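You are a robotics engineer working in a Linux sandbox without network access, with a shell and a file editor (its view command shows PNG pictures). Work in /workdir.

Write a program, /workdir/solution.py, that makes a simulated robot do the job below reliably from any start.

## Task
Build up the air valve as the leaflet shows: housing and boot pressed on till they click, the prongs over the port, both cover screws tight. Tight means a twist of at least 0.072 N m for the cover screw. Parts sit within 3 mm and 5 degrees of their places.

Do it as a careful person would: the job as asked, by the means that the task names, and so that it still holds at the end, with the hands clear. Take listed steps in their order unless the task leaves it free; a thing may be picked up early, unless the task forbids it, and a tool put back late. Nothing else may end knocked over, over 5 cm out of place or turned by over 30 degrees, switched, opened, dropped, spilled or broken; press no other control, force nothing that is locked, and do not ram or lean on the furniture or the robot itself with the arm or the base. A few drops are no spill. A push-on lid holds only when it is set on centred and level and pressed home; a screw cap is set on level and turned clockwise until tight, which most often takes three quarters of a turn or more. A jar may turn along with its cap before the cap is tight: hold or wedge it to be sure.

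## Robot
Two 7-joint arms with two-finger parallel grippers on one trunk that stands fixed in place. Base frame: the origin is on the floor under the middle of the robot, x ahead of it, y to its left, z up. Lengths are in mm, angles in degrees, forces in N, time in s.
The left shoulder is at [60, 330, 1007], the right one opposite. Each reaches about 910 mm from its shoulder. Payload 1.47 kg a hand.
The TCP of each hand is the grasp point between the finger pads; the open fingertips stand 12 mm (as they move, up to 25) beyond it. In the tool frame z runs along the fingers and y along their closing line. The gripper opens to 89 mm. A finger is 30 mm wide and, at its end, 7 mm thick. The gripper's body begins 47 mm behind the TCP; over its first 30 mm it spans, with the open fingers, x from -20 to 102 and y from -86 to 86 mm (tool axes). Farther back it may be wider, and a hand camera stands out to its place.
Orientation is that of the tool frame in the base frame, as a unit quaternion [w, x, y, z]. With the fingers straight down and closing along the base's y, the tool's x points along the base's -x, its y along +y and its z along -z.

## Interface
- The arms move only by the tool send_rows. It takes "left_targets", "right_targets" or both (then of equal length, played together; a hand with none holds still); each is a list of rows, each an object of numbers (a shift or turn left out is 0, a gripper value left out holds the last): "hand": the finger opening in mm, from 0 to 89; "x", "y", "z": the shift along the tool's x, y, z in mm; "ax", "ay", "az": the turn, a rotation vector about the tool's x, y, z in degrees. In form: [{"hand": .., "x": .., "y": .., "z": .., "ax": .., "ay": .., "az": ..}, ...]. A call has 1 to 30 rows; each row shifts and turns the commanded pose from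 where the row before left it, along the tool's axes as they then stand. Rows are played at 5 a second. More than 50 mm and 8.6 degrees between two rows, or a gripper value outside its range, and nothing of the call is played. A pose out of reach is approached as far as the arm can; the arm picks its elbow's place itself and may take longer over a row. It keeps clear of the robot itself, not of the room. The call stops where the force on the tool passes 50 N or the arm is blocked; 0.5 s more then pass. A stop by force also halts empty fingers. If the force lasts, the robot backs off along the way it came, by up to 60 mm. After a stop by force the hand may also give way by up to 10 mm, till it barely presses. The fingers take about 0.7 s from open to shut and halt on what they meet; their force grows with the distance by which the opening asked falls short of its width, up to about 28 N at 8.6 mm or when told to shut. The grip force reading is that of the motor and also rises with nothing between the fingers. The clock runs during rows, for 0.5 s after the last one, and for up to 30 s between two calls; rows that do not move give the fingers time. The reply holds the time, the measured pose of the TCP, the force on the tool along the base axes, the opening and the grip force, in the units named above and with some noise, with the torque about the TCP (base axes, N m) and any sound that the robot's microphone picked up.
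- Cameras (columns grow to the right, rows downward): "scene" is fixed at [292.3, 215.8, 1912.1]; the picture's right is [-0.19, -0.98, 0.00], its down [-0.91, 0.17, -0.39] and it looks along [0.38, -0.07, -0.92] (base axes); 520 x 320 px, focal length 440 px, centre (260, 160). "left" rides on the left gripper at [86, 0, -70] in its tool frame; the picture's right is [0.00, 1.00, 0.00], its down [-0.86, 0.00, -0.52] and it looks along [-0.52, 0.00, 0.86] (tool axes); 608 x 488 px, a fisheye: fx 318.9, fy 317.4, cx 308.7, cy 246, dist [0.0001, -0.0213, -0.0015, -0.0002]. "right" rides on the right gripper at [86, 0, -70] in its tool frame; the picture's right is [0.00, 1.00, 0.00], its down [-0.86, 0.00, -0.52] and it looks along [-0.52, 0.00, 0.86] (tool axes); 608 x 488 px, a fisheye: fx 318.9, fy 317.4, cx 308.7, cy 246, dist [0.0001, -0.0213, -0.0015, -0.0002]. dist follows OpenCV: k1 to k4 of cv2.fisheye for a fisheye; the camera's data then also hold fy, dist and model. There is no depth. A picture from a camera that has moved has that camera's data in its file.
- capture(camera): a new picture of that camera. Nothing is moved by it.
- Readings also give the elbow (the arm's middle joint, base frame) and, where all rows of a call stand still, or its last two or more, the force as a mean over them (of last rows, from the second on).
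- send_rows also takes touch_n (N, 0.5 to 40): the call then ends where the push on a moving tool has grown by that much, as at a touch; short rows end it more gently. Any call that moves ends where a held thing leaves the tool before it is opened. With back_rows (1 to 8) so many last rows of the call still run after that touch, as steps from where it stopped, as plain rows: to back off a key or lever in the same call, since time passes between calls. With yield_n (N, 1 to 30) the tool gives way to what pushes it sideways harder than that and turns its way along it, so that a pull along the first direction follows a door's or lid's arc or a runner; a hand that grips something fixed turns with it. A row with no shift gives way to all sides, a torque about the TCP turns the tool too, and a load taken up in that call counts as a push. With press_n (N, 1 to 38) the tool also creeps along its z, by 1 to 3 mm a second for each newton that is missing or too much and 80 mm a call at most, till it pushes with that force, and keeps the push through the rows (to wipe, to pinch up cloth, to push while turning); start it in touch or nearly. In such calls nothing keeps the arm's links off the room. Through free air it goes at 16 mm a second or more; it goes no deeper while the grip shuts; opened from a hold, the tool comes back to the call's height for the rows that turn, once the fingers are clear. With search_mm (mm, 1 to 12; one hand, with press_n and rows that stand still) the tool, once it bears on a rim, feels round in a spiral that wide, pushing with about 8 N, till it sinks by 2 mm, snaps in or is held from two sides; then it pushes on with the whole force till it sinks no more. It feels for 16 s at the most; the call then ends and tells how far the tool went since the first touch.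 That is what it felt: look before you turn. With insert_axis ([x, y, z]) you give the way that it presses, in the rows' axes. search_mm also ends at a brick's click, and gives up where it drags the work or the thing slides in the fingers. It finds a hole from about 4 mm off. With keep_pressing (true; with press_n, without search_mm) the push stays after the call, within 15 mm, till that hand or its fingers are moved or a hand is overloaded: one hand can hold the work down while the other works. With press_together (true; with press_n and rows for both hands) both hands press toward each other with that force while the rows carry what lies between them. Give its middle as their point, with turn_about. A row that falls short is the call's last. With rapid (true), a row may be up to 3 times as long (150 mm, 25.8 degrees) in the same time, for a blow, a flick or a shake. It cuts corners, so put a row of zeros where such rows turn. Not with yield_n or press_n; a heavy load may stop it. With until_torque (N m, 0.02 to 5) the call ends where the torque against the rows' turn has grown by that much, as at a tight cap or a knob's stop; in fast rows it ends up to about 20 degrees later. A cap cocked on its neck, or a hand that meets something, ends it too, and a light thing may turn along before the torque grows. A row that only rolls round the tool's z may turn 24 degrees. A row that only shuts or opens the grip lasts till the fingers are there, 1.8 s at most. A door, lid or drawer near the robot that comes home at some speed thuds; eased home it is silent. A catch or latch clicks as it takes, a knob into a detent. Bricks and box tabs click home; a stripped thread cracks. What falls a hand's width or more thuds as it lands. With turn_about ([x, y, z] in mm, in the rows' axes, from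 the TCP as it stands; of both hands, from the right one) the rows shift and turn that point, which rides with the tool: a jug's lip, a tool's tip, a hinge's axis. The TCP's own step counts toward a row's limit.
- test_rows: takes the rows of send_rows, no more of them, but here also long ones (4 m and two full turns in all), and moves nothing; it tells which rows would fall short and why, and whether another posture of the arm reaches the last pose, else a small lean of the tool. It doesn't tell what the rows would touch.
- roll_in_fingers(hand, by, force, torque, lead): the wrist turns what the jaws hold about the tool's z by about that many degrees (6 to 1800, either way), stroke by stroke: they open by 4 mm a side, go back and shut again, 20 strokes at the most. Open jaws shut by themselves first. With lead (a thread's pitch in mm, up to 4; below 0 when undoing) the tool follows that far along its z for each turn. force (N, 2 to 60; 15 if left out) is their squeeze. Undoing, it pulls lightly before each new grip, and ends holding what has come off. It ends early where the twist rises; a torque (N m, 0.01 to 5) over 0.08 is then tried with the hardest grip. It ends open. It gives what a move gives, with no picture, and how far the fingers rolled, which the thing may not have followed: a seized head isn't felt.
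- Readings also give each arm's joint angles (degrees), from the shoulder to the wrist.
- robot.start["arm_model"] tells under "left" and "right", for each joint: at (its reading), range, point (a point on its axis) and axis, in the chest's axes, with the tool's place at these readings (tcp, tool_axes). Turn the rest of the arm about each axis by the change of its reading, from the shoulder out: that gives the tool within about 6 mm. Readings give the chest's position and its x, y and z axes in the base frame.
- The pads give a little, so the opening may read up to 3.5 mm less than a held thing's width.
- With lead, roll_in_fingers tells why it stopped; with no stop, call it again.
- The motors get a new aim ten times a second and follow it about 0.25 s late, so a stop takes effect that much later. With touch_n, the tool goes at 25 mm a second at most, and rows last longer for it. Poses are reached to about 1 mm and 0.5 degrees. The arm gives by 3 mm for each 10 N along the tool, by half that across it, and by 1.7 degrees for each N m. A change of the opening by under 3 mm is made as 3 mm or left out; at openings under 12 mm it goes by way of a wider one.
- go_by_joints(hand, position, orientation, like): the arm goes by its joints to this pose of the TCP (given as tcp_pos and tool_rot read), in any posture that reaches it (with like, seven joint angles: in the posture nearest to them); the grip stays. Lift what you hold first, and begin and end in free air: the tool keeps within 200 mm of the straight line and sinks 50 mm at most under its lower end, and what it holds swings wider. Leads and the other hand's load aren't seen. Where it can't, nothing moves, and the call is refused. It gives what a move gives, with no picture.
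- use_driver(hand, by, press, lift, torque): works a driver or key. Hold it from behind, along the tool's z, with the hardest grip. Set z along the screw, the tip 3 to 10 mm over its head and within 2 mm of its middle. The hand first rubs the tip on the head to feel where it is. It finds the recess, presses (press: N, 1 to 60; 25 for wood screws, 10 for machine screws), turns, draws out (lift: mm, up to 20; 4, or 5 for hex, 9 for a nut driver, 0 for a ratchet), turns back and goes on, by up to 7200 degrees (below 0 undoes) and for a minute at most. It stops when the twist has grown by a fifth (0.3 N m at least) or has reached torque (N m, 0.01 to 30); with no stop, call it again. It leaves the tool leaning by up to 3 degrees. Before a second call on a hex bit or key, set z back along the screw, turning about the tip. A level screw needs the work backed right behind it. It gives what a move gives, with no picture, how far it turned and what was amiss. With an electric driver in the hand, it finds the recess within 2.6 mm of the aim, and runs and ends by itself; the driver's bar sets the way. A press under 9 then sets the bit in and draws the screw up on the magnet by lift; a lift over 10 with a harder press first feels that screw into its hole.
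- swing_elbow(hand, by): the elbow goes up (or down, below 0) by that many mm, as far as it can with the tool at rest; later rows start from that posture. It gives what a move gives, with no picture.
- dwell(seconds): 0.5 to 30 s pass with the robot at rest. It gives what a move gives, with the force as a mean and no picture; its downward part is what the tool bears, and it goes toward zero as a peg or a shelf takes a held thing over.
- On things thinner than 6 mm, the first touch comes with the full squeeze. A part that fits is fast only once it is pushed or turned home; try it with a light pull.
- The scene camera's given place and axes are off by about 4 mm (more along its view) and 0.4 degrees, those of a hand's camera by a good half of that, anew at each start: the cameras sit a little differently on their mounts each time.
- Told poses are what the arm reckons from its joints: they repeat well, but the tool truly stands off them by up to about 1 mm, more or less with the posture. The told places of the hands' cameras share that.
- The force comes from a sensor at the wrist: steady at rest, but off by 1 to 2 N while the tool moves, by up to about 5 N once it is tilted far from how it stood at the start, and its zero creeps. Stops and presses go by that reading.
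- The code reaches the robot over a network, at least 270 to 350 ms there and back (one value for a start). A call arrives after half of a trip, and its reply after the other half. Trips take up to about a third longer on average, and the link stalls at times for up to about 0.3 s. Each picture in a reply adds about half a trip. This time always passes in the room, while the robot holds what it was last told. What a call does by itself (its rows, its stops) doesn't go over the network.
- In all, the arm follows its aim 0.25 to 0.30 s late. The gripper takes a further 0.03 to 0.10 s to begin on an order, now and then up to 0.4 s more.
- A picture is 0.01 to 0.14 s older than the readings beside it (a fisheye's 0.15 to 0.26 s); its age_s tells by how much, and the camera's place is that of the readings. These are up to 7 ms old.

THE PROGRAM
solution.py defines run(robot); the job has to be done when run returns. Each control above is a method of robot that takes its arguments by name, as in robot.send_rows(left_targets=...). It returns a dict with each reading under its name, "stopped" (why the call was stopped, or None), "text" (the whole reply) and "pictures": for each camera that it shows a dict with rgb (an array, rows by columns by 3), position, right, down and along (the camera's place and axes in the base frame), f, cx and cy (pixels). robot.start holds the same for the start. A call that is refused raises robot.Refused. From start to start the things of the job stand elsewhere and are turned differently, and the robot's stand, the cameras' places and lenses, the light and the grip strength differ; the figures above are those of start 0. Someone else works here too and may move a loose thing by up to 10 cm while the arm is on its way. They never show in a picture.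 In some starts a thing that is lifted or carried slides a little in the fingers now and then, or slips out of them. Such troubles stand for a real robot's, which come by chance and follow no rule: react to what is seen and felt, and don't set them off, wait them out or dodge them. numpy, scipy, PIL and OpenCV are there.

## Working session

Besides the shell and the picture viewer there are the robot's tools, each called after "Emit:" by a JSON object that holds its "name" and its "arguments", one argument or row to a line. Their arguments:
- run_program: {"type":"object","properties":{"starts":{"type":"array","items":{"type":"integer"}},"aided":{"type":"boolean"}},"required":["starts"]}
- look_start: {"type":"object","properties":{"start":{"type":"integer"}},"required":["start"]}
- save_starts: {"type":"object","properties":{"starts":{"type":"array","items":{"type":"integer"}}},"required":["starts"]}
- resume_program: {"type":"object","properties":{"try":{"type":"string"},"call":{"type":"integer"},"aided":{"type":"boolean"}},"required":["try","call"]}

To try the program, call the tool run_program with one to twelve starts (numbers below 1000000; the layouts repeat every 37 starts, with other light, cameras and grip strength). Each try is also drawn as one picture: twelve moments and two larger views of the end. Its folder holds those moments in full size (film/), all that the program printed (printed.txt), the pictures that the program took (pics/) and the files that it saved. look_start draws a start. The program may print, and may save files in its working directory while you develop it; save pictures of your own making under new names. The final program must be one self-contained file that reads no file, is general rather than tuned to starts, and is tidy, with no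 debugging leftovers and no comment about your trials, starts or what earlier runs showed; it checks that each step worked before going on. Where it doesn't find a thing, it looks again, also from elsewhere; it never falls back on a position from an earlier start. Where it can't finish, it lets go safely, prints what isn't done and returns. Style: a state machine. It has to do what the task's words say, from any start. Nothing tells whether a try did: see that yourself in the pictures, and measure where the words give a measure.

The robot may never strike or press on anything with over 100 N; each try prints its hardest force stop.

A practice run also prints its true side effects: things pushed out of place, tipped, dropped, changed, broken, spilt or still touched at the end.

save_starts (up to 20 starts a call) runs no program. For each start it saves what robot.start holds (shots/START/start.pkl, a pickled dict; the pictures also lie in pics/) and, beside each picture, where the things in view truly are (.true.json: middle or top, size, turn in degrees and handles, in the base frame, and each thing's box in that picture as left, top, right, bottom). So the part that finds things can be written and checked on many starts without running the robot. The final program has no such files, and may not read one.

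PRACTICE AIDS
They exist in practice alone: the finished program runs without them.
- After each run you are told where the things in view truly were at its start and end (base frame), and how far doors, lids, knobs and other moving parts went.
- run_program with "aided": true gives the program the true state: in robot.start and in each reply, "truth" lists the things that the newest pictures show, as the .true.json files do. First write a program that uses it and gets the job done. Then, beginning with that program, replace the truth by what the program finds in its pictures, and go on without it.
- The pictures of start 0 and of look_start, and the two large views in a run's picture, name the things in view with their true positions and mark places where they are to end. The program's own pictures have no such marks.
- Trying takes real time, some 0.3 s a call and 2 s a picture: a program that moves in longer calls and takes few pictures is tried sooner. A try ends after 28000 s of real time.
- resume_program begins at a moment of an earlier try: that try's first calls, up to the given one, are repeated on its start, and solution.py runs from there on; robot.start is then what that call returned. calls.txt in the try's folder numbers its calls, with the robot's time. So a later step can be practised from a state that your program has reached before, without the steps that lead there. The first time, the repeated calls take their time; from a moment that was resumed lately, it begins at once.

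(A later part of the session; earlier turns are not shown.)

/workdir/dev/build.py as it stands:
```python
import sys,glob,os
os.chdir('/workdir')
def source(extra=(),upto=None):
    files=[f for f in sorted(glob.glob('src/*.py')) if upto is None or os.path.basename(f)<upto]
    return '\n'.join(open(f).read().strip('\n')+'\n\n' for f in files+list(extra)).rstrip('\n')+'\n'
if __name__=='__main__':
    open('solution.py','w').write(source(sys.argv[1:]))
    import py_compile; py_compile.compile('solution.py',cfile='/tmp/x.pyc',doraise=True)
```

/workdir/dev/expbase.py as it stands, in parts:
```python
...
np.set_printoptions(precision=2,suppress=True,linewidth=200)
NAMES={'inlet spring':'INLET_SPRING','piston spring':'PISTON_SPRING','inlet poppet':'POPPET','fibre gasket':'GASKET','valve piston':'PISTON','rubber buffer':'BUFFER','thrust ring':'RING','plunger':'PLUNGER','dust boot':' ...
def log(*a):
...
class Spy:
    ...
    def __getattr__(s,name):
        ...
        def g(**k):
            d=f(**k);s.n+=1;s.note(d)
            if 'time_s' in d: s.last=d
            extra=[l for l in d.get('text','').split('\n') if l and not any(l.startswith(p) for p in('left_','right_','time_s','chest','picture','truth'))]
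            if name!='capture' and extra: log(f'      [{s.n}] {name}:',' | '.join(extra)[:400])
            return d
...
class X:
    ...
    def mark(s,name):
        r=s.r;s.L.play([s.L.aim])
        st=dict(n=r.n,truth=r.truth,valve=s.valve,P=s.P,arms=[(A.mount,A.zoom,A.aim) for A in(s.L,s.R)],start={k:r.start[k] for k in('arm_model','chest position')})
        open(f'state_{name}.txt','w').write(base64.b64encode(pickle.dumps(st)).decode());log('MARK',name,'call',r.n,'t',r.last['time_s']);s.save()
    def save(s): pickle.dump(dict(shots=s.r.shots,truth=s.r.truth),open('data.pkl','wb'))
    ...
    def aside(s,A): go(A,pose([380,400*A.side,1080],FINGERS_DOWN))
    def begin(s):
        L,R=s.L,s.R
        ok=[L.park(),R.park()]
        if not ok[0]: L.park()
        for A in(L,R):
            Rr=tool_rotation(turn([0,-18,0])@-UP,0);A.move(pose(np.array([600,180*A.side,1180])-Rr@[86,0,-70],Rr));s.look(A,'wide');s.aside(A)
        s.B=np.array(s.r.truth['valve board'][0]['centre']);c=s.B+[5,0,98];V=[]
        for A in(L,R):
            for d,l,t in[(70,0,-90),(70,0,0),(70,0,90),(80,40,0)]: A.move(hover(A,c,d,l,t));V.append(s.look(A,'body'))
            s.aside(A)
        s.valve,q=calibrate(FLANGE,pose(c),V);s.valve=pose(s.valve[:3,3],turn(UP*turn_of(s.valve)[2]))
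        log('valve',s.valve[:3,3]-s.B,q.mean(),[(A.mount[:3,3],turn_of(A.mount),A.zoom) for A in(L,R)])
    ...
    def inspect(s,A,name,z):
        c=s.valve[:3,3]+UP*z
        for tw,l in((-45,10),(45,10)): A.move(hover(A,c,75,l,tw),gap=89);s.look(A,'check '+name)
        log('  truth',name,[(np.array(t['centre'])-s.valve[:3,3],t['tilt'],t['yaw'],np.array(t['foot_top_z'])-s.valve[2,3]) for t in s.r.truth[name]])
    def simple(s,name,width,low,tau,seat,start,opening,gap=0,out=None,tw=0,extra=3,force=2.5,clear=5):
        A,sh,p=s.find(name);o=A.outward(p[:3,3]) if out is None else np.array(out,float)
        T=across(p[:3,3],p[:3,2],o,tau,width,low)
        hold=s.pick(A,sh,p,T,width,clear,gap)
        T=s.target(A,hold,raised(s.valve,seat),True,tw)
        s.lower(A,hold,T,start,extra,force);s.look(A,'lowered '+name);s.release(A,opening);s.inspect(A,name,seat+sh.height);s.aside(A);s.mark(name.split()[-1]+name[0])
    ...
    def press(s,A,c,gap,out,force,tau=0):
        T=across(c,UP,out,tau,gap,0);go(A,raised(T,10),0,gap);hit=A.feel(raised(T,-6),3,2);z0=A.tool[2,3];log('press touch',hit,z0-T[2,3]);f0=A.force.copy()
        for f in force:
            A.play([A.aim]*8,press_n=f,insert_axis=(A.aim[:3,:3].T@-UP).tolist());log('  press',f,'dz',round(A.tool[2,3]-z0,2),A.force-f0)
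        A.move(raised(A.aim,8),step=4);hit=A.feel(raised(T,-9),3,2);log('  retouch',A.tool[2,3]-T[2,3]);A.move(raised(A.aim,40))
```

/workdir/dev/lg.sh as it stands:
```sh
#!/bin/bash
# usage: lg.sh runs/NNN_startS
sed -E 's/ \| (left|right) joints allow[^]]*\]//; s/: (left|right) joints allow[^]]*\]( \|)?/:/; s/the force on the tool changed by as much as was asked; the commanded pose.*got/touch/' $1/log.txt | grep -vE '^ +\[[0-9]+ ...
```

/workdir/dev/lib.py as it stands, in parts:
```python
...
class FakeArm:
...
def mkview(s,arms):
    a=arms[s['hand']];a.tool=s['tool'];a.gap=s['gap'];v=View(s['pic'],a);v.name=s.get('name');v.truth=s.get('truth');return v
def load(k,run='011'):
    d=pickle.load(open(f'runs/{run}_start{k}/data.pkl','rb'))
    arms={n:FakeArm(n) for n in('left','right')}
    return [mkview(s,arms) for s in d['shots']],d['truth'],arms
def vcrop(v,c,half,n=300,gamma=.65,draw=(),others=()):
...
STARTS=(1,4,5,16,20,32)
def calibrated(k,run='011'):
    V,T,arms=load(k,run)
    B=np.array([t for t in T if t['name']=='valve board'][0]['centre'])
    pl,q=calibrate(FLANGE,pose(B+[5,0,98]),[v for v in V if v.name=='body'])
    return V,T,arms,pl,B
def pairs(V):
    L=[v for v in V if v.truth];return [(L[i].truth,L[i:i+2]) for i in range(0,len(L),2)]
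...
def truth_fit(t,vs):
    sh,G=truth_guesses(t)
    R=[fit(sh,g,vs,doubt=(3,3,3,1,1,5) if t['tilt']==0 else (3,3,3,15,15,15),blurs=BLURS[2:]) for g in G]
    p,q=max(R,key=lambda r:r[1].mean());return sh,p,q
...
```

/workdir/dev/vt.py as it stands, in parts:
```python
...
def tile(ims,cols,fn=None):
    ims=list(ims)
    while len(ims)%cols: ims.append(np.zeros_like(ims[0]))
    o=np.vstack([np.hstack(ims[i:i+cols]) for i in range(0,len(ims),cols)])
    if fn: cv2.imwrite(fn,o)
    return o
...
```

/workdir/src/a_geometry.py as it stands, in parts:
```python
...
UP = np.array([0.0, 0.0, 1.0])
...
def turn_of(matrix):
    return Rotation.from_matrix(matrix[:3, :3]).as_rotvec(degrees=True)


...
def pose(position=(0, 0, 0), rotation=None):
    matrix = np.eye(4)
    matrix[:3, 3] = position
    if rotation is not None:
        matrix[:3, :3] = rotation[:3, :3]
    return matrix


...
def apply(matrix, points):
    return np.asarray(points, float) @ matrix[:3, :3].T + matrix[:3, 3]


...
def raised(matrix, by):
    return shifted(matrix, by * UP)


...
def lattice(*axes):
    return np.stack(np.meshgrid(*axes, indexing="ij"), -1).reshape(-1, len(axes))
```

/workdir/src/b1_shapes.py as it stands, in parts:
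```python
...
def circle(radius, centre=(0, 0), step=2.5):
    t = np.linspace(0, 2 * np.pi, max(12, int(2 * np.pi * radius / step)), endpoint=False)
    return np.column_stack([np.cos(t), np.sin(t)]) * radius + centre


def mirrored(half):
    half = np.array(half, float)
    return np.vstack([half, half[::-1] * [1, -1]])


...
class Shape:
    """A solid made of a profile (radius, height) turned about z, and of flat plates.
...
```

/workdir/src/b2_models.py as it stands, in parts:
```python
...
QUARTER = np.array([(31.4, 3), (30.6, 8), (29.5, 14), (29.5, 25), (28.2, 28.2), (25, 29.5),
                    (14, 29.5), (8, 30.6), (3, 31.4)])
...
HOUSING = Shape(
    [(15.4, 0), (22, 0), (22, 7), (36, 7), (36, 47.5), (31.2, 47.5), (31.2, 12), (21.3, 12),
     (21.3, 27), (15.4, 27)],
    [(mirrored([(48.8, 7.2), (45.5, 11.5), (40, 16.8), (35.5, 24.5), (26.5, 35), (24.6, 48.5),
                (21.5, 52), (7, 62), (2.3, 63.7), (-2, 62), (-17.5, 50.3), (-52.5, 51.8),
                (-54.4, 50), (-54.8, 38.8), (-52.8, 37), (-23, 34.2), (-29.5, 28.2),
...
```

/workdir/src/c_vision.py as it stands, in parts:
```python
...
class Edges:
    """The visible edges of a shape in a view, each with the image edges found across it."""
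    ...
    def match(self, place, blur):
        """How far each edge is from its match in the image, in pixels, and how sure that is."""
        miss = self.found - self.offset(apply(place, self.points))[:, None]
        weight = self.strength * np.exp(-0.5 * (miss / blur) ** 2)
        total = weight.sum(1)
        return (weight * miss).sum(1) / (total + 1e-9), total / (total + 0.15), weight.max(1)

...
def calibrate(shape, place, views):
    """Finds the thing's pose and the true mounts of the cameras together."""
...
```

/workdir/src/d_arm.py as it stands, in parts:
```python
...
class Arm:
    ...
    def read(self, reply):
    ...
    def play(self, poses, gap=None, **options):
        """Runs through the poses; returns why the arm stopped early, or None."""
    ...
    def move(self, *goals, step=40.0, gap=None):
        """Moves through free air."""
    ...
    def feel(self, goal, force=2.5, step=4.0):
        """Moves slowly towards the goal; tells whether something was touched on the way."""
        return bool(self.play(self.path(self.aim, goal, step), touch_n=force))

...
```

View /workdir/v/a.png

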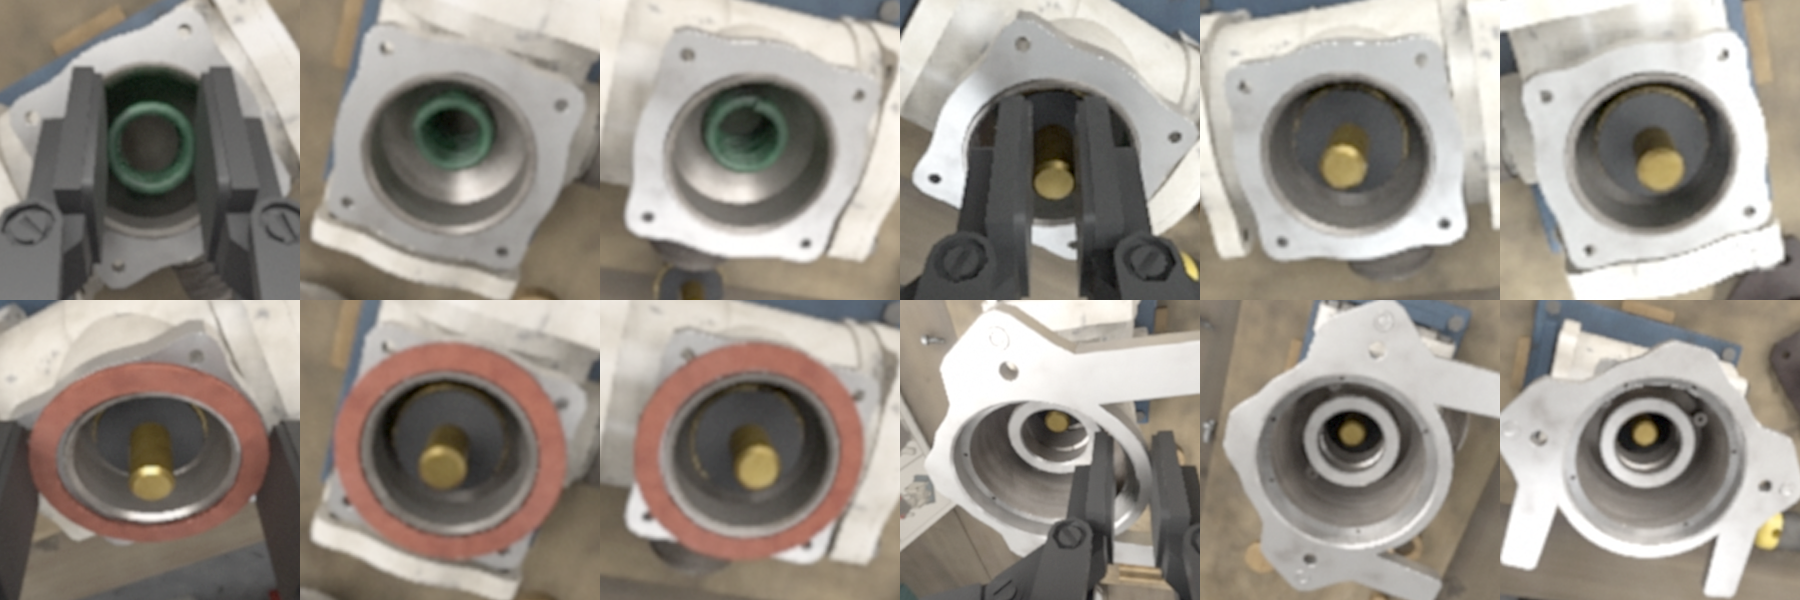

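```bash
cd /workdir && python3 - <<'E'
import pickle,numpy as np
np.set_printoptions(precision=1,suppress=True,linewidth=200)
s=pickle.load(open('shots/0/start.pkl','rb'))
for h in('left','right'):
    m=s['arm_model'][h]
    for k in m: print(h,k,np.array(m[k]).tolist() if k!='axis' and k!='tool_axes' else np.round(m[k],2).tolist())
for k in (1,16):
  d=pickle.load(open(f'runs/011_start{k}/data.pkl','rb'))
  for s in d['shots'][::2]: print(s['hand'][0],s['name'][:8],s['tool'][:3,3],s['tool'][:3,2],np.array(s['q']))
E
dev/lg.sh runs/012_start12 | head -12
```

```text
left at [81.0, -46.02, -46.18, 126.72, -31.43, 89.02, -134.27]
left range [[-175.0, 175.0], [-116.0, 118.0], [-175.0, 175.0], [-3.0, 181.0], [-175.0, 175.0], [-95.0, 178.0], [-175.0, 175.0]]
left point [[60.0, 330.0, 0.0], [60.0, 330.0, 0.0], [27.0, 538.3, 203.4], [68.4, 519.3, 229.6], [337.2, 301.7, 290.4], [337.2, 301.7, 290.4], [390.6, 247.4, 193.5]]
left axis [[0.0, 0.0, -1.0], [0.99, 0.16, 0.0], [0.11, -0.71, -0.69], [0.61, 0.6, -0.52], [-0.7, 0.72, 0.02], [0.72, 0.7, 0.0], [-0.0, -0.0, 1.0]]
left slides [False, False, False, False, False, False, False]
left tcp [391.0, 247.6, 43.7]
left tool_axes [[-1.0, -0.0, -0.0], [-0.0, 1.0, 0.0], [0.0, 0.0, -1.0]]
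right at [-49.7, -16.04, 15.93, 116.38, 4.4, 79.01, 144.92]
right range [[-175.0, 175.0], [-116.0, 118.0], [-175.0, 175.0], [-3.0, 181.0], [-175.0, 175.0], [-95.0, 178.0], [-175.0, 175.0]]
right point [[60.0, -330.0, 0.0], [60.0, -330.0, 0.0], [7.6, -268.3, 281.6], [50.0, -295.9, 295.5], [340.2, -493.3, 306.7], [340.2, -493.3, 306.7], [402.4, -537.2, 209.8]]
right axis [[0.0, 0.0, 1.0], [0.76, 0.65, 0.0], [-0.18, 0.21, 0.96], [0.56, 0.82, -0.08], [0.8, -0.57, -0.19], [0.58, 0.82, -0.0], [0.0, -0.0, -1.0]]
right slides [False, False, False, False, False, False, False]
right tcp [402.6, -537.4, 60.0]
right tool_axes [[-1.0, 0.0, -0.0], [0.0, 1.0, -0.0], [0.0, -0.0, -1.0]]
l wide [ 538.3  179.6 1087.3] [ 0.3 -0.  -1. ] [ 27.7  -9.2  -7.4 112.5  -8.1  60.   22.9]
l survey [494.3 139.4 946.7] [ 0.3 -0.  -1. ] [ 27.7  -7.9  -1.6 134.4 -12.9  38.   35.4]
l survey [674.7 380.2 947.3] [ 0.3 -0.  -1. ] [ 18.4  18.7 -26.1 104.3  14.9  41.4 -14.9]
l body [633.5  85.6 936.1] [ 0.2 -0.1 -1. ] [ 24.8  23.6  -2.   93.7   1.   52.6 -80.6]
l body [632.7  85.7 936.1] [ 0.2 -0.1 -1. ] [ 47.2  26.4 -29.3  93.4  16.   54.1  70.1]
l cover sc [730.1 144.6 883.7] [ 0.3 -0.1 -0.9] [ 20.3  35.4  -6.   88.5   5.8  36.4 -48.6]
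l inlet po [587.  224.9 920. ] [ 0.1 -0.  -1. ] [ 25.9  12.3 -15.7 111.6   4.4  51.6 -48.1]
l piston h [732.3 242.4 873.5] [ 0.3 -0.  -0.9] [ 15.3  33.1  -9.3  94.5   9.   32.9 -50.8]
l inlet sp [739.7 349.5 850.5] [ 0.3  0.  -0.9] [ 10.4  36.1 -14.2  94.3  15.   31.1 -54.7]
l valve pi [685.5 379.1 879.8] [ 0.1  0.  -1. ] [ 12.7  33.  -21.7  89.8  14.6  54.8 -53.7]
l fibre ga [581.  394.  864.8] [ 0.1  0.  -1. ] [ 20.4  16.1 -28.7 118.1  11.4  43.1 -53.3]
l piston s [712.7 448.2 856.1] [ 0.3  0.1 -0.9] [ 11.   34.3 -24.2  98.6  23.9  31.2 -60.5]
r survey [495.1  20.1 946.6] [ 0.3  0.  -1. ] [ 34.    9.2   8.9 113.8 -19.2  45.2  55. ]
r survey [ 674.3 -220.2  947. ] [ 0.3 -0.  -1. ] [ 19.8  18.8  -9.8 102.3  -0.6  41.5  11.4]
r body [634.   71.3 934.9] [ 0.1  0.1 -1. ] [40.3 41.4 -8.6 66.2  6.3 62.7 77. ]
r body [634.2  71.2 934.8] [ 0.1  0.1 -1. ] [ 24.6  42.5  17.1  65.6 -13.4  63.7 -73.7]
r cover sc [557.  -14.5 904.2] [ 0.1  0.  -1. ] [38.2 22.5 -6.7 99.4  3.5 53.4 42.5]
r top cove [683.6 -74.  871.5] [ 0.1  0.  -1. ] [ 29.8  42.4 -11.1  73.7   8.7  59.7  40.2]
r rubber b [ 671.7 -180.9  857.8] [ 0.3  0.1 -0.9] [ 24.7  26.4 -11.7 108.4  11.1  26.1  37.2]
r plunger [ 635.5 -174.6  875.7] [ 0.1  0.  -1. ] [19.1 25.8 -4.6 99.3  2.5 50.1 43.4]
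r thrust r [ 671.2 -243.   860.5] [ 0.3  0.  -0.9] [ 12.   23.5  -4.  111.8   3.5  24.6  42.6]
r dust boo [ 628.5 -316.5  854.8] [ 0.1  0.  -1. ] [  0.9  22.5   0.5 108.   -0.2  44.5  45.1]
l wide [ 539.   178.5 1088. ] [ 0.3 -0.  -1. ] [ 27.1  -9.   -6.8 112.3  -7.9  59.9  23.1]
l survey [494.5 -10.9 947.5] [ 0.3 -0.  -1. ] [ 33.6   7.9   8.4 115.2 -18.4  44.7  53.2]
l survey [674.7 230.5 946.9] [ 0.3 -0.  -1. ] [ 19.9  18.6 -11.  102.7   0.5  41.3   9.4]
l body [635.1 -61.7 935.2] [ 0.1 -0.1 -1. ] [ 23.   41.2  17.9  67.8 -13.5  62.9 -73. ]
l body [635.  -62.3 936. ] [ 0.1 -0.1 -1. ] [ 41.7  40.7 -11.7  67.5   8.8  62.7  75.8]
l piston s [487.7  36.7 903.2] [ 0.1 -0.  -1. ] [ 20.9  10.1  14.1 117.2  -3.3  48.1 -42.5]
l piston h [706.3 136.4 878.6] [ 0.3 -0.1 -0.9] [  8.6  32.1   9.5  95.1  -8.3  33.5 -39.9]
l fibre ga [580.6 246.4 865.9] [ 0.1 -0.  -1. ] [  8.9  14.5   0.2 117.5  -0.3  43.  -44.5]
l valve pi [744.5 262.1 861.7] [ 0.3 -0.  -0.9] [  6.   35.6  -0.4  91.8   0.8  32.7 -45.5]
l inlet sp [572.8 312.6 859.3] [ 0.1 -0.  -1. ] [ 13.5  13.1 -11.9 121.3   4.2  41.  -47.9]
r survey [ 496.4 -131.5  946. ] [ 0.3 -0.  -1. ] [ 27.4  -6.6  -0.3 133.1 -13.7  38.4  37.2]
r survey [ 675.3 -371.3  946.2] [ 0.3 -0.  -1. ] [ 18.2  18.6 -24.7 104.4  13.2  41.2 -12.5]
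r body [633.6 -76.3 934.9] [ 0.2  0.1 -1. ] [ 45.8  27.1 -27.   91.9  15.   54.6  70.7]
r body [633.5 -76.7 935.1] [ 0.2  0.1 -1. ] [ 24.4  24.3  -0.6  92.9   0.2  52.6 -80. ]
r cover sc [ 493.4 -114.6  892.5] [ 0.1  0.  -1. ] [ 44.7   4.9 -18.6 125.8   2.4  44.7  42.8]
r inlet po [ 535.9 -123.8  919.1] [ 0.1  0.  -1. ] [ 38.2   8.9 -15.4 115.9   3.1  50.6  42.6]
r cover sc [ 507.1 -178.6  891.8] [ 0.1  0.  -1. ] [ 29.3   2.6 -10.6 128.5   0.5  44.   44.5]
r top cove [ 692.9 -265.7  866.1] [ 0.3  0.  -0.9] [ 25.3  27.9 -21.1 106.1  18.3  28.6  32.7]
r plunger [ 635.7 -322.5  875.3] [ 0.1  0.  -1. ] [ 17.1  23.  -18.3 105.    9.4  48.3  38.5]
r thrust r [ 670.9 -384.6  860.6] [ 0.3 -0.  -0.9] [ 11.5  23.8 -17.2 112.5  14.4  25.1  35. ]
r rubber b [ 623.5 -400.4  863.6] [ 0.1 -0.  -1. ] [  2.7  21.9 -10.8 107.8   5.6  45.7  41.1]
r dust boo [ 552.6 -439.7  861.7] [ 0.1 -0.  -1. ] [ -6.   11.2  -6.7 123.1   2.1  40.7  43.5]
valve [ 4.96  0.37 97.87] 0.5494848664619302 [(array([1.05, 0.01, 1.66]), array([-0.09,  0.23,  0.04]), np.float64(1.002121736614024)), (array([-0.59,  1.44,  0.33]), array([0.12, 0.15, 0.05]), np.float64(0.9985101799531761))]
MARK begin call 41 t 78.6
found inlet spring [743.47 285.64 741.16] tilt 0.0 q 0.48 truth [743.0, 286.0, 755.0]
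picked hit False err [-0.03 -0.18  0.2 ] gap 24.5 24.5 df [-0.2  0.3 -0.9] in hand shift [-0.19 -0.23  1.54] [-0.28 -0.02 -0.23] 0.6
      [69] send_rows: stopped in row 14 (left hand): touch
lowered hit True start err [-0.04  0.19 -0.39] foot [ -0.11  -0.33 -30.22] df [0.5 0.  1.1]
      [75] send_rows: left hand out of reach, approached as far as the arm can: row 8 (row 8: joint 7 at its end (1 is at the shoulder); short by 1.0 mm and 5.0 degrees)
  truth inlet spring [(array([  0.04,  -0.37, -26.87]), 0, -12.0, array([-41.87, -11.87]))]
MARK springi call 83 t 143.0
found inlet poppet [491.94 124.54 753.37] tilt 0.0 q 0.61 truth [492.0, 124.0, 770.0]
picked hit False err [ 0.41 -0.28  0.18] gap 11.9 11.9 df [-0.2  0.1 -0.8] in hand shift [0.6  0.29 0.45] [ 0.13 -0.79  0.03] 0.53
      [106] send_rows: left hand out of reach, approached as far as the arm can: row 3 (row 3: joint 6 at its end (1 is at the shoulder); short by 9.0 mm and 0.0 degrees)
```

```bash
cd /workdir && python3 - <<'E'
s=open('dev/expbase.py').read()
s=s.replace("A.move(raised(A.aim,8),step=4);hit=A.feel(raised(T,-9),3,2)","A.play([raised(A.aim,8),raised(A.aim,16)]);A.aim=A.tool;hit=A.feel(raised(T,-9),3,2)")
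s=s.replace("for p in('left_','right_',","for p in('left joints allow','right joints allow','left_','right_',")
s=s.replace("[(70,0,-90),(70,0,0),(70,0,90),(80,40,0)]","[(70,0,-90),(70,0,0),(70,0,90),(80,25,0)]")
open('dev/expbase.py','w').write(s)
E
cat > dev/mk.sh <<'E'
#!/bin/bash
# mk.sh statefile|- files...
cd /workdir
if [ "$1" = "-" ]; then echo "STATE=None" > /tmp/state.py; else echo "STATE='$(cat $1)'" > /tmp/state.py; fi
shift
python3 dev/build.py /tmp/state.py "$@"
E
chmod +x dev/mk.sh
cat > dev/e1.py <<'E'
def run(robot):
    x=X(robot,STATE);A=x.L
    try:
        x.press(A,x.valve[:3,3]+UP*49.4,76,np.array([1.,0,0]),[12,16,20,24]);x.inspect(A,'piston housing',50);x.aside(A);x.mark('housing')
        x.simple('piston spring',29.7,23,5,-5+3,32,33)
        x.simple('valve piston',14,33,5,10,40,24)
        x.simple('rubber buffer',33,3,0,30,35,40,gap=29)
        x.simple('thrust ring',38,-1,0,45,25,44,out=[1,0,0])
    finally: x.save()
E
dev/mk.sh runs/012_start35/state_housing_set.txt dev/expbase.py dev/e1.py
```

```text
(no output)
```

Emit:
{"name": "resume_program", "arguments": {
  "try": "012_start35",
  "call": 194,
  "aided": true
}}

```text
start 35: the program ran to its end; ended at 587 s after 173 calls; force stops 0; side effects: none; picture: runs/013_start35/film.png
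truly, at the start (base frame, mm): inlet spring middle [741.0, 264.0, 755.0], turned 26.0 degrees; inlet poppet middle [497.0, 18.0, 770.0], turned 29.0 degrees; fibre gasket middle [540.0, 345.0, 761.0], turned -90.0 degrees; piston spring middle [605.0, 289.0, 770.0], turned 175.0 degrees; valve piston middle [632.0, 415.0, 763.0], turned -118.0 degrees; rubber buffer middle [657.0, -222.0, 759.0], turned -90.0 degrees; thrust ring middle [657.0, -288.0, 762.0], turned -90.0 degrees; top cover middle [643.0, -120.0, 767.0], turned -90.0 degrees; plunger middle [595.0, -222.0, 771.0], turned -90.0 degrees; piston housing middle [637.0, 195.0, 780.0], turned -90.0 degrees; dust boot middle [605.0, -360.0, 750.0], turned -33.0 degrees; cross screwdriver middle [520.0, -195.0, 767.0], turned -90.0 degrees; mounted air valve middle [593.0, 30.0, 802.0], turned -90.0 degrees; valve board middle [595.0, 30.0, 752.0], turned -90.0 degrees
truly, at the end (base frame, mm): fibre gasket middle [600.0, 30.0, 851.0], turned -120.0 degrees; valve piston middle [600.0, 31.0, 888.0], turned -156.0 degrees; rubber buffer middle [600.0, 30.0, 896.0], turned -67.0 degrees; thrust ring middle [600.0, 31.0, 905.0], turned -56.0 degrees; top cover middle [643.0, -120.0, 767.0], turned -90.0 degrees; plunger middle [595.0, -222.0, 771.0], turned -90.0 degrees; piston housing middle [597.0, 30.0, 872.0], turned -90.0 degrees; cover screw middle [727.0, 24.0, 743.0], turned -136.0 degrees; cover screw middle [709.0, 106.0, 743.0], turned 0.0 degrees; dust boot middle [605.0, -360.0, 750.0], turned -33.0 degrees; cross screwdriver middle [520.0, -195.0, 767.0], turned -90.0 degrees
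```

```bash
cd /workdir && dev/lg.sh runs/013_start35; cat > dev/checks.py <<'E'
exec(open('/workdir/dev/lib.py').read())
d=pickle.load(open(sys.argv[1]+'/data.pkl','rb'));z=float(sys.argv[2]);half=float(sys.argv[3]);pre=tuple(sys.argv[4:]) or('check','lowered')
ims=[]
for s in d['shots']:
    if s['name'].startswith(pre):
        a=FakeArm(s['hand']);a.mount=s['mount'];a.zoom=s['zoom'];v=mkview(s,{s['hand']:a})
        im=vcrop(v,s.get('at',s['valve'][:3,3]+UP*z),s.get('half',half),300);cv2.putText(im,s['name'],(3,14),0,.45,(0,255,255));ims.append(im)
tile(ims,6,'v/a.png')
E
python3 dev/checks.py runs/013_start35 40 48
```

```text
      [197] send_rows: stopped in row 7 (left hand): touch
press touch True 1.8096718471958866
  press 12 dz 0.0 [-1.8  1.  12. ]
  press 16 dz -0.4 [-2.3  2.3 15.3]
      [200] send_rows: heard: snap
  press 20 dz -5.2 [-1.3  0.8 14.2]
  press 24 dz -3.9 [-5.1  3.1 24.1]
      [202] send_rows: stopped in row 2 (left hand): the held thing left the tool; the commanded pose is now the measured one
      [203] send_rows: stopped in row 3 (left hand): touch
  retouch 0.7096718471958638
  truth piston housing [(array([-3.08, -0.6 , 22.59]), 0, -90.0, array([-5.41, 50.59]))]
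MARK housing call 213 t 351.2
found piston spring [604.33 289.1  751.11] tilt 0.0 q 0.53 truth [605.0, 289.0, 770.0]
picked hit False err [-0.17 -0.13  0.36] gap 29.9 29.9 df [-0.1  0.  -0.5] in hand shift [-1.82  0.35  2.85] [ 0.19  0.46 -0.03] 0.6
      [235] send_rows: stopped in row 18 (left hand): touch
lowered hit True start err [0.02 0.04 0.2 ] foot [-0.2  -0.19 -0.8 ] df [ 0.1 -0.2  1. ]
  truth piston spring [(array([-0.08, -0.6 ,  9.59]), 0, 149.0, array([-7.41, 27.59]))]
MARK springp call 249 t 406.0
found valve piston [631.13 415.04 739.29] tilt 0.0 q 0.72 truth [632.0, 415.0, 763.0]
picked hit False err [ 0.29 -0.06 -0.19] gap 14.0 14.0 df [ 0.  -0.2 -0.9] in hand shift [-1.37  0.27  2.33] [ 0.6  -1.99  0.21] 0.67
      [273] send_rows: stopped in row 20 (left hand): touch
lowered hit True start err [-0.35  0.35 -0.28] foot [-0.12  0.31 14.89] df [0.2 0.1 1.4]
  truth valve piston [(array([-0.08,  0.4 , 38.59]), 0, -156.0, array([15.59, 61.59]))]
MARK pistonv call 287 t 464.5
found rubber buffer [ 657.94 -221.46  752.51] tilt 0.0 q 0.78 truth [657.0, -222.0, 759.0]
picked hit False err [-0.25  0.04 -0.01] gap 32.0 32.0 df [ 0.3  0.2 -0.2] in hand shift [-3.48  0.6   4.05] [ 0.33 -1.95  0.18] 0.79
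      [312] send_rows: stopped in row 14 (right hand): touch
lowered hit True start err [-0.59  0.1   0.3 ] foot [ 0.86 -0.07 40.1 ] df [-0.2  0.   0.8]
  truth rubber buffer [(array([-0.08, -0.6 , 46.59]), 0, -67.0, array([39.59, 53.59]))]
MARK bufferr call 326 t 524.1
found thrust ring [ 658.37 -287.64  760.22] tilt 0.0 q 0.56 truth [657.0, -288.0, 762.0]
picked hit False err [ 0.27  0.06 -0.02] gap 38.0 38.0 df [ 0.2  0.4 -0.9] in hand shift [-1.48  0.17  2.48] [-0.22 -0.81 -0.01] 0.66
      [353] send_rows: stopped in row 11 (right hand): touch
lowered hit True start err [0.45 0.04 0.19] foot [ 0.21  0.47 53.51] df [0.7 0.2 0.6]
  truth thrust ring [(array([-0.08,  0.4 , 55.59]), 0, -56.0, array([53.59, 58.59]))]
MARK ringt call 367 t 586.4
```

View /workdir/v/a.png

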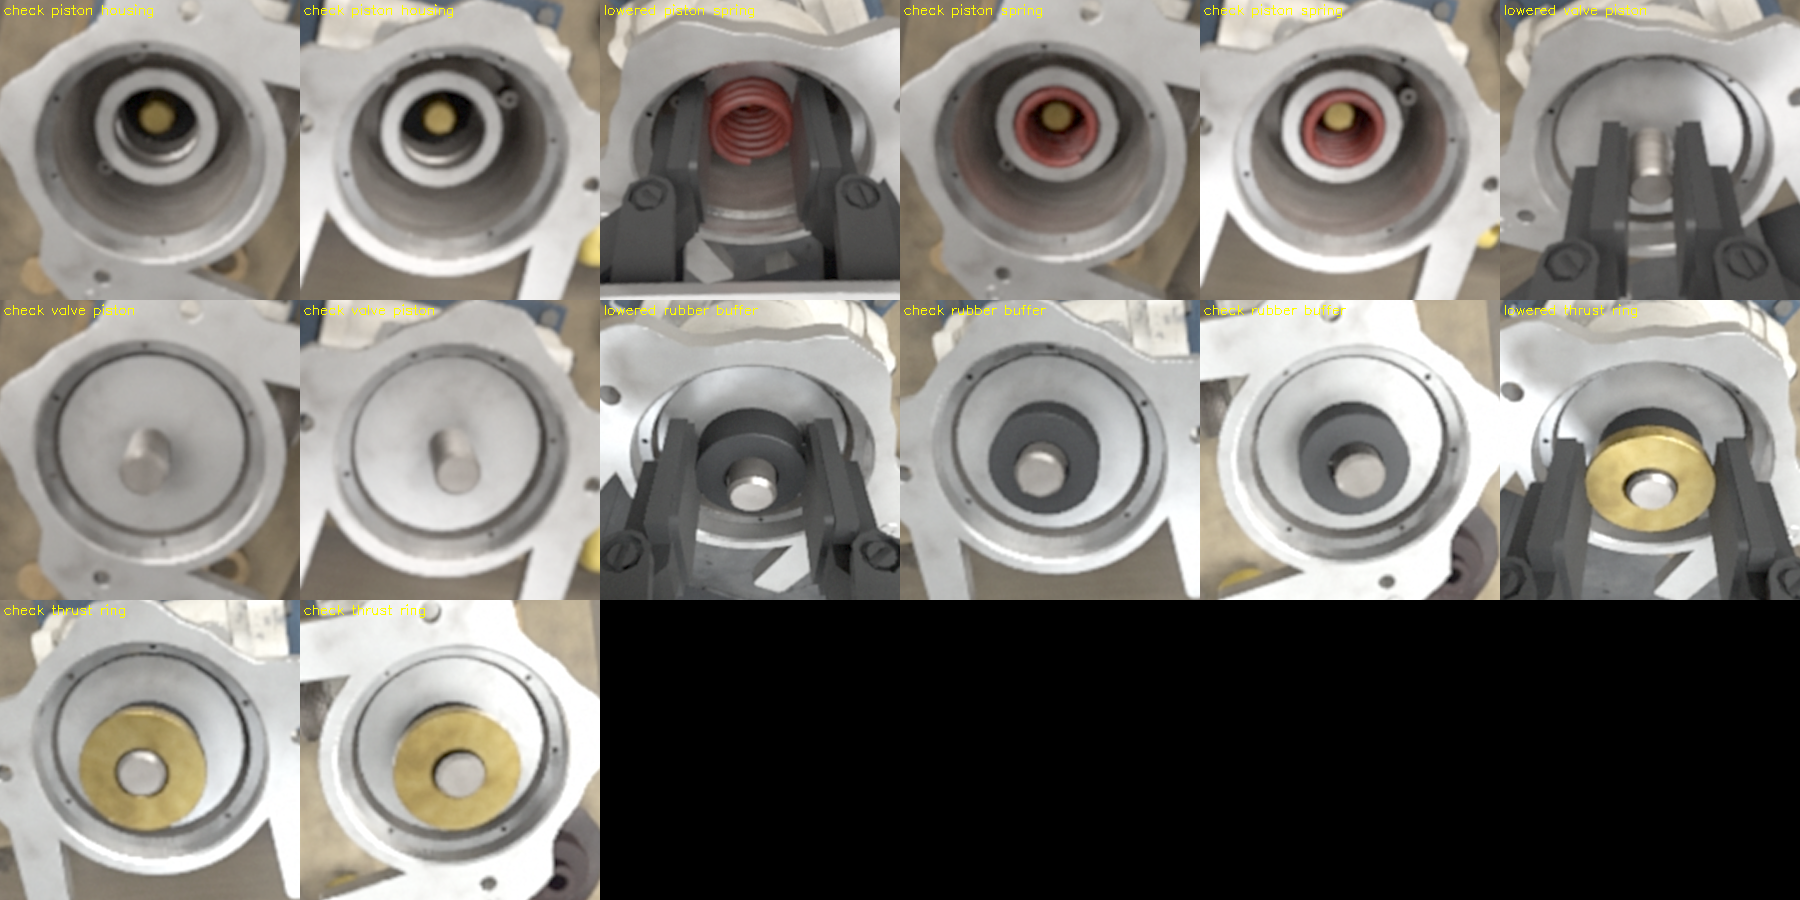

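```bash
cd /workdir
cat > /tmp/a.py <<'E'
exec(open('/workdir/dev/lib.py').read())
D=[load(k) for k in STARTS]
for k in(12,35):
    d=pickle.load(open(f'runs/012_start{k}/data.pkl','rb'));arms={n:FakeArm(n) for n in('left','right')}
    D.append(([mkview(s,arms) for s in d['shots'] if s['name']=='body'],d['truth']['valve board'],arms))
for sc,hole,bore in [(1,23.5,24),(1.01,23.75,24.25),(1.016,24,24.2),(1.02,24,24.5),(1.012,23.9,24.2)]:
    F=Shape(plates=[(mirrored(np.vstack([QUARTER, QUARTER[::-1] * [-1, 1]]))*sc,[circle(bore)] + [circle(1.8, c) for c in lattice(*[[-hole,hole]] * 2)],0, 0)])
    M=[];P=[];Q=[]
    for V,T,arms in D:
        for a in arms.values(): a.mount=np.eye(4);a.zoom=1.
        B=np.array([t for t in T if t['name']=='valve board'][0]['centre'])
        pl,q=calibrate(F,pose(B+[5,0,98]),[v for v in V if v.name=='body'])
        P.append(pl[:3,3]-B);Q.append(q.mean());M+=[[*a.mount[:3,3],*turn_of(a.mount),100*(a.zoom-1)] for a in arms.values()]
    print(sc,hole,bore,np.mean(Q).round(4),np.mean(P,0),np.std(P,0),'\n   ',np.mean(M,0),np.std(M,0))
E
python3 /tmp/a.py
```

```text
1 23.5 24 0.6426 [ 4.98  0.18 97.42] [0.17 0.36 0.33] 
    [ 0.14 -0.07  1.82  0.04  0.08  0.01  0.16] [1.11 1.   1.78 0.15 0.1  0.09 0.22]
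1.01 23.75 24.25 0.6447 [ 5.    0.18 97.42] [0.18 0.37 0.34] 
    [ 0.14 -0.03  0.38  0.03  0.08  0.01  0.01] [1.11 0.99 1.79 0.15 0.1  0.1  0.22]
1.016 24 24.2 0.636 [ 5.02  0.2  97.41] [0.18 0.39 0.34] 
    [ 0.14 -0.01 -0.4   0.03  0.08  0.01 -0.09] [1.11 0.98 1.79 0.15 0.1  0.1  0.22]
1.02 24 24.5 0.6461 [ 5.03  0.19 97.43] [0.19 0.37 0.35] 
    [ 0.13  0.01 -1.06  0.03  0.09  0.01 -0.15] [1.11 0.98 1.79 0.16 0.11 0.1  0.22]
1.012 23.9 24.2 0.6405 [ 5.    0.2  97.42] [0.18 0.38 0.34] 
    [ 0.13 -0.02  0.08  0.03  0.08  0.01 -0.03] [1.11 0.98 1.79 0.15 0.1  0.1  0.22]
```

```bash
cd /workdir && python3 - <<'E'
s=open('src/b2_models.py').read()
a=s.index('QUARTER');b=s.index('INLET_SPRING')
s=s[:a]+'''QUARTER = np.array([(31.8, 3), (31, 8), (29.9, 14), (29.9, 25.3), (28.5, 28.5), (25.3, 29.9),
                    (14, 29.9), (8, 31), (3, 31.8)])
FLANGE = Shape(plates=[(mirrored(np.vstack([QUARTER, QUARTER[::-1] * [-1, 1]])),
                        [circle(24.3)] + [circle(1.8, c) for c in lattice(*[[-23.8, 23.8]] * 2)],
                        0, 0)])
'''+s[b:]
open('src/b2_models.py','w').write(s)
E
sed -i 's/B+\[5,0,98\]/B+[5,0,97.5]/' dev/lib.py dev/expbase.py
cat > dev/dims.py <<'E'
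exec(open('/workdir/dev/lib.py').read())
from collections import defaultdict
R=defaultdict(list);I=defaultdict(list)
for k in STARTS:
    V,T,arms,pl,B=calibrated(k)
    for t,vs in pairs(V):
        sh,p,q=truth_fit(t,vs)
        if t['tilt']==0: R[t['name']].append([*(apply(p,sh.centre)-t['centre'])[:2],p[2,3]-t['foot_top_z'][0],q.mean()])
        I[t['name']].append((vs,sh,p))
for n in I:
    if R[n]: print(n,np.mean(R[n],0),np.std(R[n],0))
    G=defaultdict(list)
    for vs,sh,p in I[n]:
        for v in vs:
            e=Edges(v,sh,p,(),4);m,w,_=e.match(p,1.1);g=e.gain@p[:3,:3]
            for P,mi,wi,gi in zip(e.points,m,w,g):
                r=np.hypot(*P[:2]);d=np.abs(sh.profile-[r,P[2]]).sum(1)
                if d.min()<1e-3: G[tuple(sh.profile[d.argmin()].tolist())].append((gi[:2]@P[:2]/r,gi[2],mi,wi))
                elif not sh.round and any(abs(P[2]-z)<1e-6 for z in sh.plates[0][1:]):
                    hd=np.hypot(P[0]-2.3,abs(P[1])-46.2)
                    key=('hole' if hd<4 else 'bore' if r<36.5 and sh is HOUSING else 'plate%',float(P[2]))
                    G[key].append((gi[:2]@P[:2]/(100 if key[0]=='plate%' else r),gi[2],mi,wi))
                else: G[('side',round(float(r)))].append((gi[:2]@P[:2]/r,0,mi,wi))
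    for key in sorted(G,key=str):
        a=np.array(G[key]);W=a[:,3]
        if len(a)<60: continue
        x=np.linalg.solve((a[:,:2].T*W)@a[:,:2]+np.eye(2)*2,(a[:,:2].T*W)@a[:,2]);print('     ',key,len(a),'w',W.mean().round(2),'dr,dz',x)
E
python3 dev/dims.py
```

```text
      ('side', 2) 744 w 0.62 dr,dz [-0.27  0.  ]
      ('side', 4) 210 w 0.36 dr,dz [-0.58  0.  ]
      (2.0, 0.0) 214 w 0.4 dr,dz [-0.2   0.03]
      (2.0, 14.0) 86 w 0.56 dr,dz [-0.21  0.09]
      (4.4, 14.0) 414 w 0.53 dr,dz [-0.35  0.12]
      (4.4, 18.0) 498 w 0.43 dr,dz [-0.36 -0.1 ]
inlet poppet [-0.25  0.14 -1.25  0.69] [0.28 0.48 0.61 0.05]
      ('side', 6) 242 w 0.58 dr,dz [-0.38  0.  ]
      (15.7, 17.3) 588 w 0.83 dr,dz [ 0.13 -0.33]
      (16.25, 14.0) 394 w 0.82 dr,dz [-0.25  0.69]
      (16.25, 16.0) 349 w 0.82 dr,dz [-0.36  0.86]
      (5.9, 17.3) 120 w 0.72 dr,dz [-0.19 -0.47]
piston housing [-0.14 -0.04  0.57  0.59] [0.37 0.24 0.4  0.02]
      ('bore', 47.0) 765 w 0.61 dr,dz [ 0.22 -0.58]
      ('bore', 54.4) 1068 w 0.77 dr,dz [ 0.26 -0.15]
      ('hole', 47.0) 97 w 0.38 dr,dz [-0.13  0.62]
      ('hole', 54.4) 288 w 0.83 dr,dz [0.19 0.1 ]
      ('plate%', 47.0) 744 w 0.71 dr,dz [-0.34  1.14]
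      ('plate%', 54.4) 2220 w 0.84 dr,dz [0.32 0.05]
      ('side', 21) 160 w 0.85 dr,dz [-0.19  0.  ]
      (15.4, 0.0) 213 w 0.65 dr,dz [-0.39  0.91]
      (15.4, 27.0) 456 w 0.82 dr,dz [ 0.28 -0.91]
      (21.3, 12.0) 257 w 0.55 dr,dz [ 0.06 -2.43]
      (21.3, 27.0) 636 w 0.85 dr,dz [ 0.01 -0.62]
      (31.2, 12.0) 533 w 0.4 dr,dz [ 0.69 -1.35]
      (31.2, 47.5) 936 w 0.75 dr,dz [ 0.42 -0.47]
      (36.0, 47.5) 739 w 0.59 dr,dz [ 0.2 -1.1]
      (36.0, 7.0) 87 w 0.66 dr,dz [-0.42  0.79]
inlet spring [-0.17 -0.06 -1.37  0.54] [0.38 0.28 0.4  0.05]
      ('side', 12) 284 w 0.63 dr,dz [-0.19  0.  ]
      (11.399999999999999, 29.0) 406 w 0.74 dr,dz [ 0.24 -0.3 ]
      (12.2, 2.8) 169 w 0.7 dr,dz [-0.29 -0.55]
      (12.2, 27.2) 167 w 0.76 dr,dz [-0.33  1.03]
      (9.1, 2.8) 108 w 0.38 dr,dz [ 0.22 -0.31]
      (9.1, 27.2) 128 w 0.83 dr,dz [0.14 0.9 ]
      (9.9, 1.0) 95 w 0.43 dr,dz [ 0.01 -0.  ]
      (9.9, 29.0) 360 w 0.77 dr,dz [-0.33  0.01]
valve piston [-0.14 -0.1  -0.51  0.71] [0.27 0.72 1.08 0.05]
      ('side', 30) 70 w 0.86 dr,dz [-0.11  0.  ]
      ('side', 7) 322 w 0.65 dr,dz [-0.04  0.  ]
      (30.5, 12.0) 424 w 0.65 dr,dz [-0.37 -0.05]
      (30.5, 22.8) 1133 w 0.86 dr,dz [-0.01 -0.07]
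      (6.9, 22.8) 134 w 0.62 dr,dz [-0.11  0.18]
      (6.9, 45.3) 252 w 0.69 dr,dz [-0.13 -0.08]
fibre gasket [-0.14 -0.2  -0.59  0.69] [0.26 0.56 0.6  0.02]
      (24.7, 0.0) 924 w 0.78 dr,dz [0.23 1.18]
      (24.7, 2.0) 924 w 0.82 dr,dz [ 0.25 -0.57]
      (31.9, 0.0) 611 w 0.8 dr,dz [-0.05  1.05]
      (31.9, 2.0) 1200 w 0.78 dr,dz [-0.06 -0.65]
piston spring [-0.12 -0.49 -1.29  0.58] [0.17 0.62 0.71 0.06]
      ('side', 15) 308 w 0.73 dr,dz [-0.28  0.  ]
      (11.3, 2.8) 114 w 0.45 dr,dz [0.27 0.05]
      (11.3, 32.2) 124 w 0.85 dr,dz [0.14 0.36]
      (12.100000000000001, 1.0) 152 w 0.63 dr,dz [0.24 0.14]
      (12.100000000000001, 34.0) 378 w 0.74 dr,dz [-0.33 -0.09]
      (13.899999999999999, 1.0) 122 w 0.6 dr,dz [-0.1   0.15]
      (13.899999999999999, 34.0) 451 w 0.71 dr,dz [ 0.3  -0.36]
      (14.7, 2.8) 159 w 0.75 dr,dz [-0.12  0.25]
      (14.7, 32.2) 189 w 0.8 dr,dz [-0.29  0.71]
top cover [ 0.34 -0.2  -0.12  0.49] [0.89 0.48 0.58 0.03]
      ('hole', 3.5) 175 w 0.58 dr,dz [-0.13  0.97]
      ('hole', 8.5) 288 w 0.73 dr,dz [ 0.12 -0.3 ]
      ('plate%', 3.5) 568 w 0.64 dr,dz [0.92 0.74]
      ('plate%', 8.5) 1500 w 0.65 dr,dz [ 1.22 -0.63]
      ('side', 12) 110 w 0.57 dr,dz [-0.15  0.  ]
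      ('side', 24) 108 w 0.77 dr,dz [0.06 0.  ]
      (11.8, 21.3) 180 w 0.73 dr,dz [ 0.04 -0.01]
      (11.8, 30.3) 348 w 0.67 dr,dz [-0.07 -0.68]
      (23.7, 21.3) 708 w 0.67 dr,dz [ 0.03 -0.06]
      (6.2, 30.3) 180 w 0.79 dr,dz [ 0.19 -0.69]
rubber buffer [-0.02  0.05 -0.73  0.75] [0.28 0.41 0.64 0.03]
      ('side', 17) 120 w 0.82 dr,dz [0.24 0.  ]
      (16.9, 0.0) 295 w 0.84 dr,dz [-0.    1.12]
      (16.9, 13.2) 636 w 0.83 dr,dz [ 0.08 -0.07]
      (7.4, 0.0) 126 w 0.61 dr,dz [0.02 0.33]
      (7.4, 13.2) 276 w 0.8 dr,dz [ 0.18 -1.06]
plunger [ 0.26  0.61 -0.34  0.36] [0.28 0.49 0.59 0.04]
      ('side', 6) 792 w 0.57 dr,dz [0.16 0.  ]
      (5.9, 0.0) 162 w 0.18 dr,dz [-0.18 -0.54]
      (5.9, 37.0) 288 w 0.67 dr,dz [-0.08 -0.06]
thrust ring [ 0.03  0.18 -1.    0.63] [0.29 0.38 0.55 0.04]
      (18.9, 0.0) 330 w 0.78 dr,dz [-0.07  1.74]
      (18.9, 4.7) 708 w 0.77 dr,dz [ 0.02 -0.21]
      (7.2, 0.0) 158 w 0.69 dr,dz [0.2  1.64]
      (7.2, 4.7) 264 w 0.83 dr,dz [ 0.22 -1.14]
dust boot [ 0.22 -0.05  0.28  0.65] [0.2  0.41 0.58 0.06]
      ('side', 16) 124 w 0.76 dr,dz [0.02 0.  ]
      (12.5, 0.0) 118 w 0.69 dr,dz [0.17 0.53]
      (16.5, 0.0) 350 w 0.77 dr,dz [-0.19 -0.19]
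      (16.5, 9.5) 304 w 0.78 dr,dz [-0.31  0.9 ]
      (5.9, 21.0) 200 w 0.81 dr,dz [ 0.25 -0.38]
      (9.0, 21.0) 280 w 0.6 dr,dz [ 0.3  -0.46]
```

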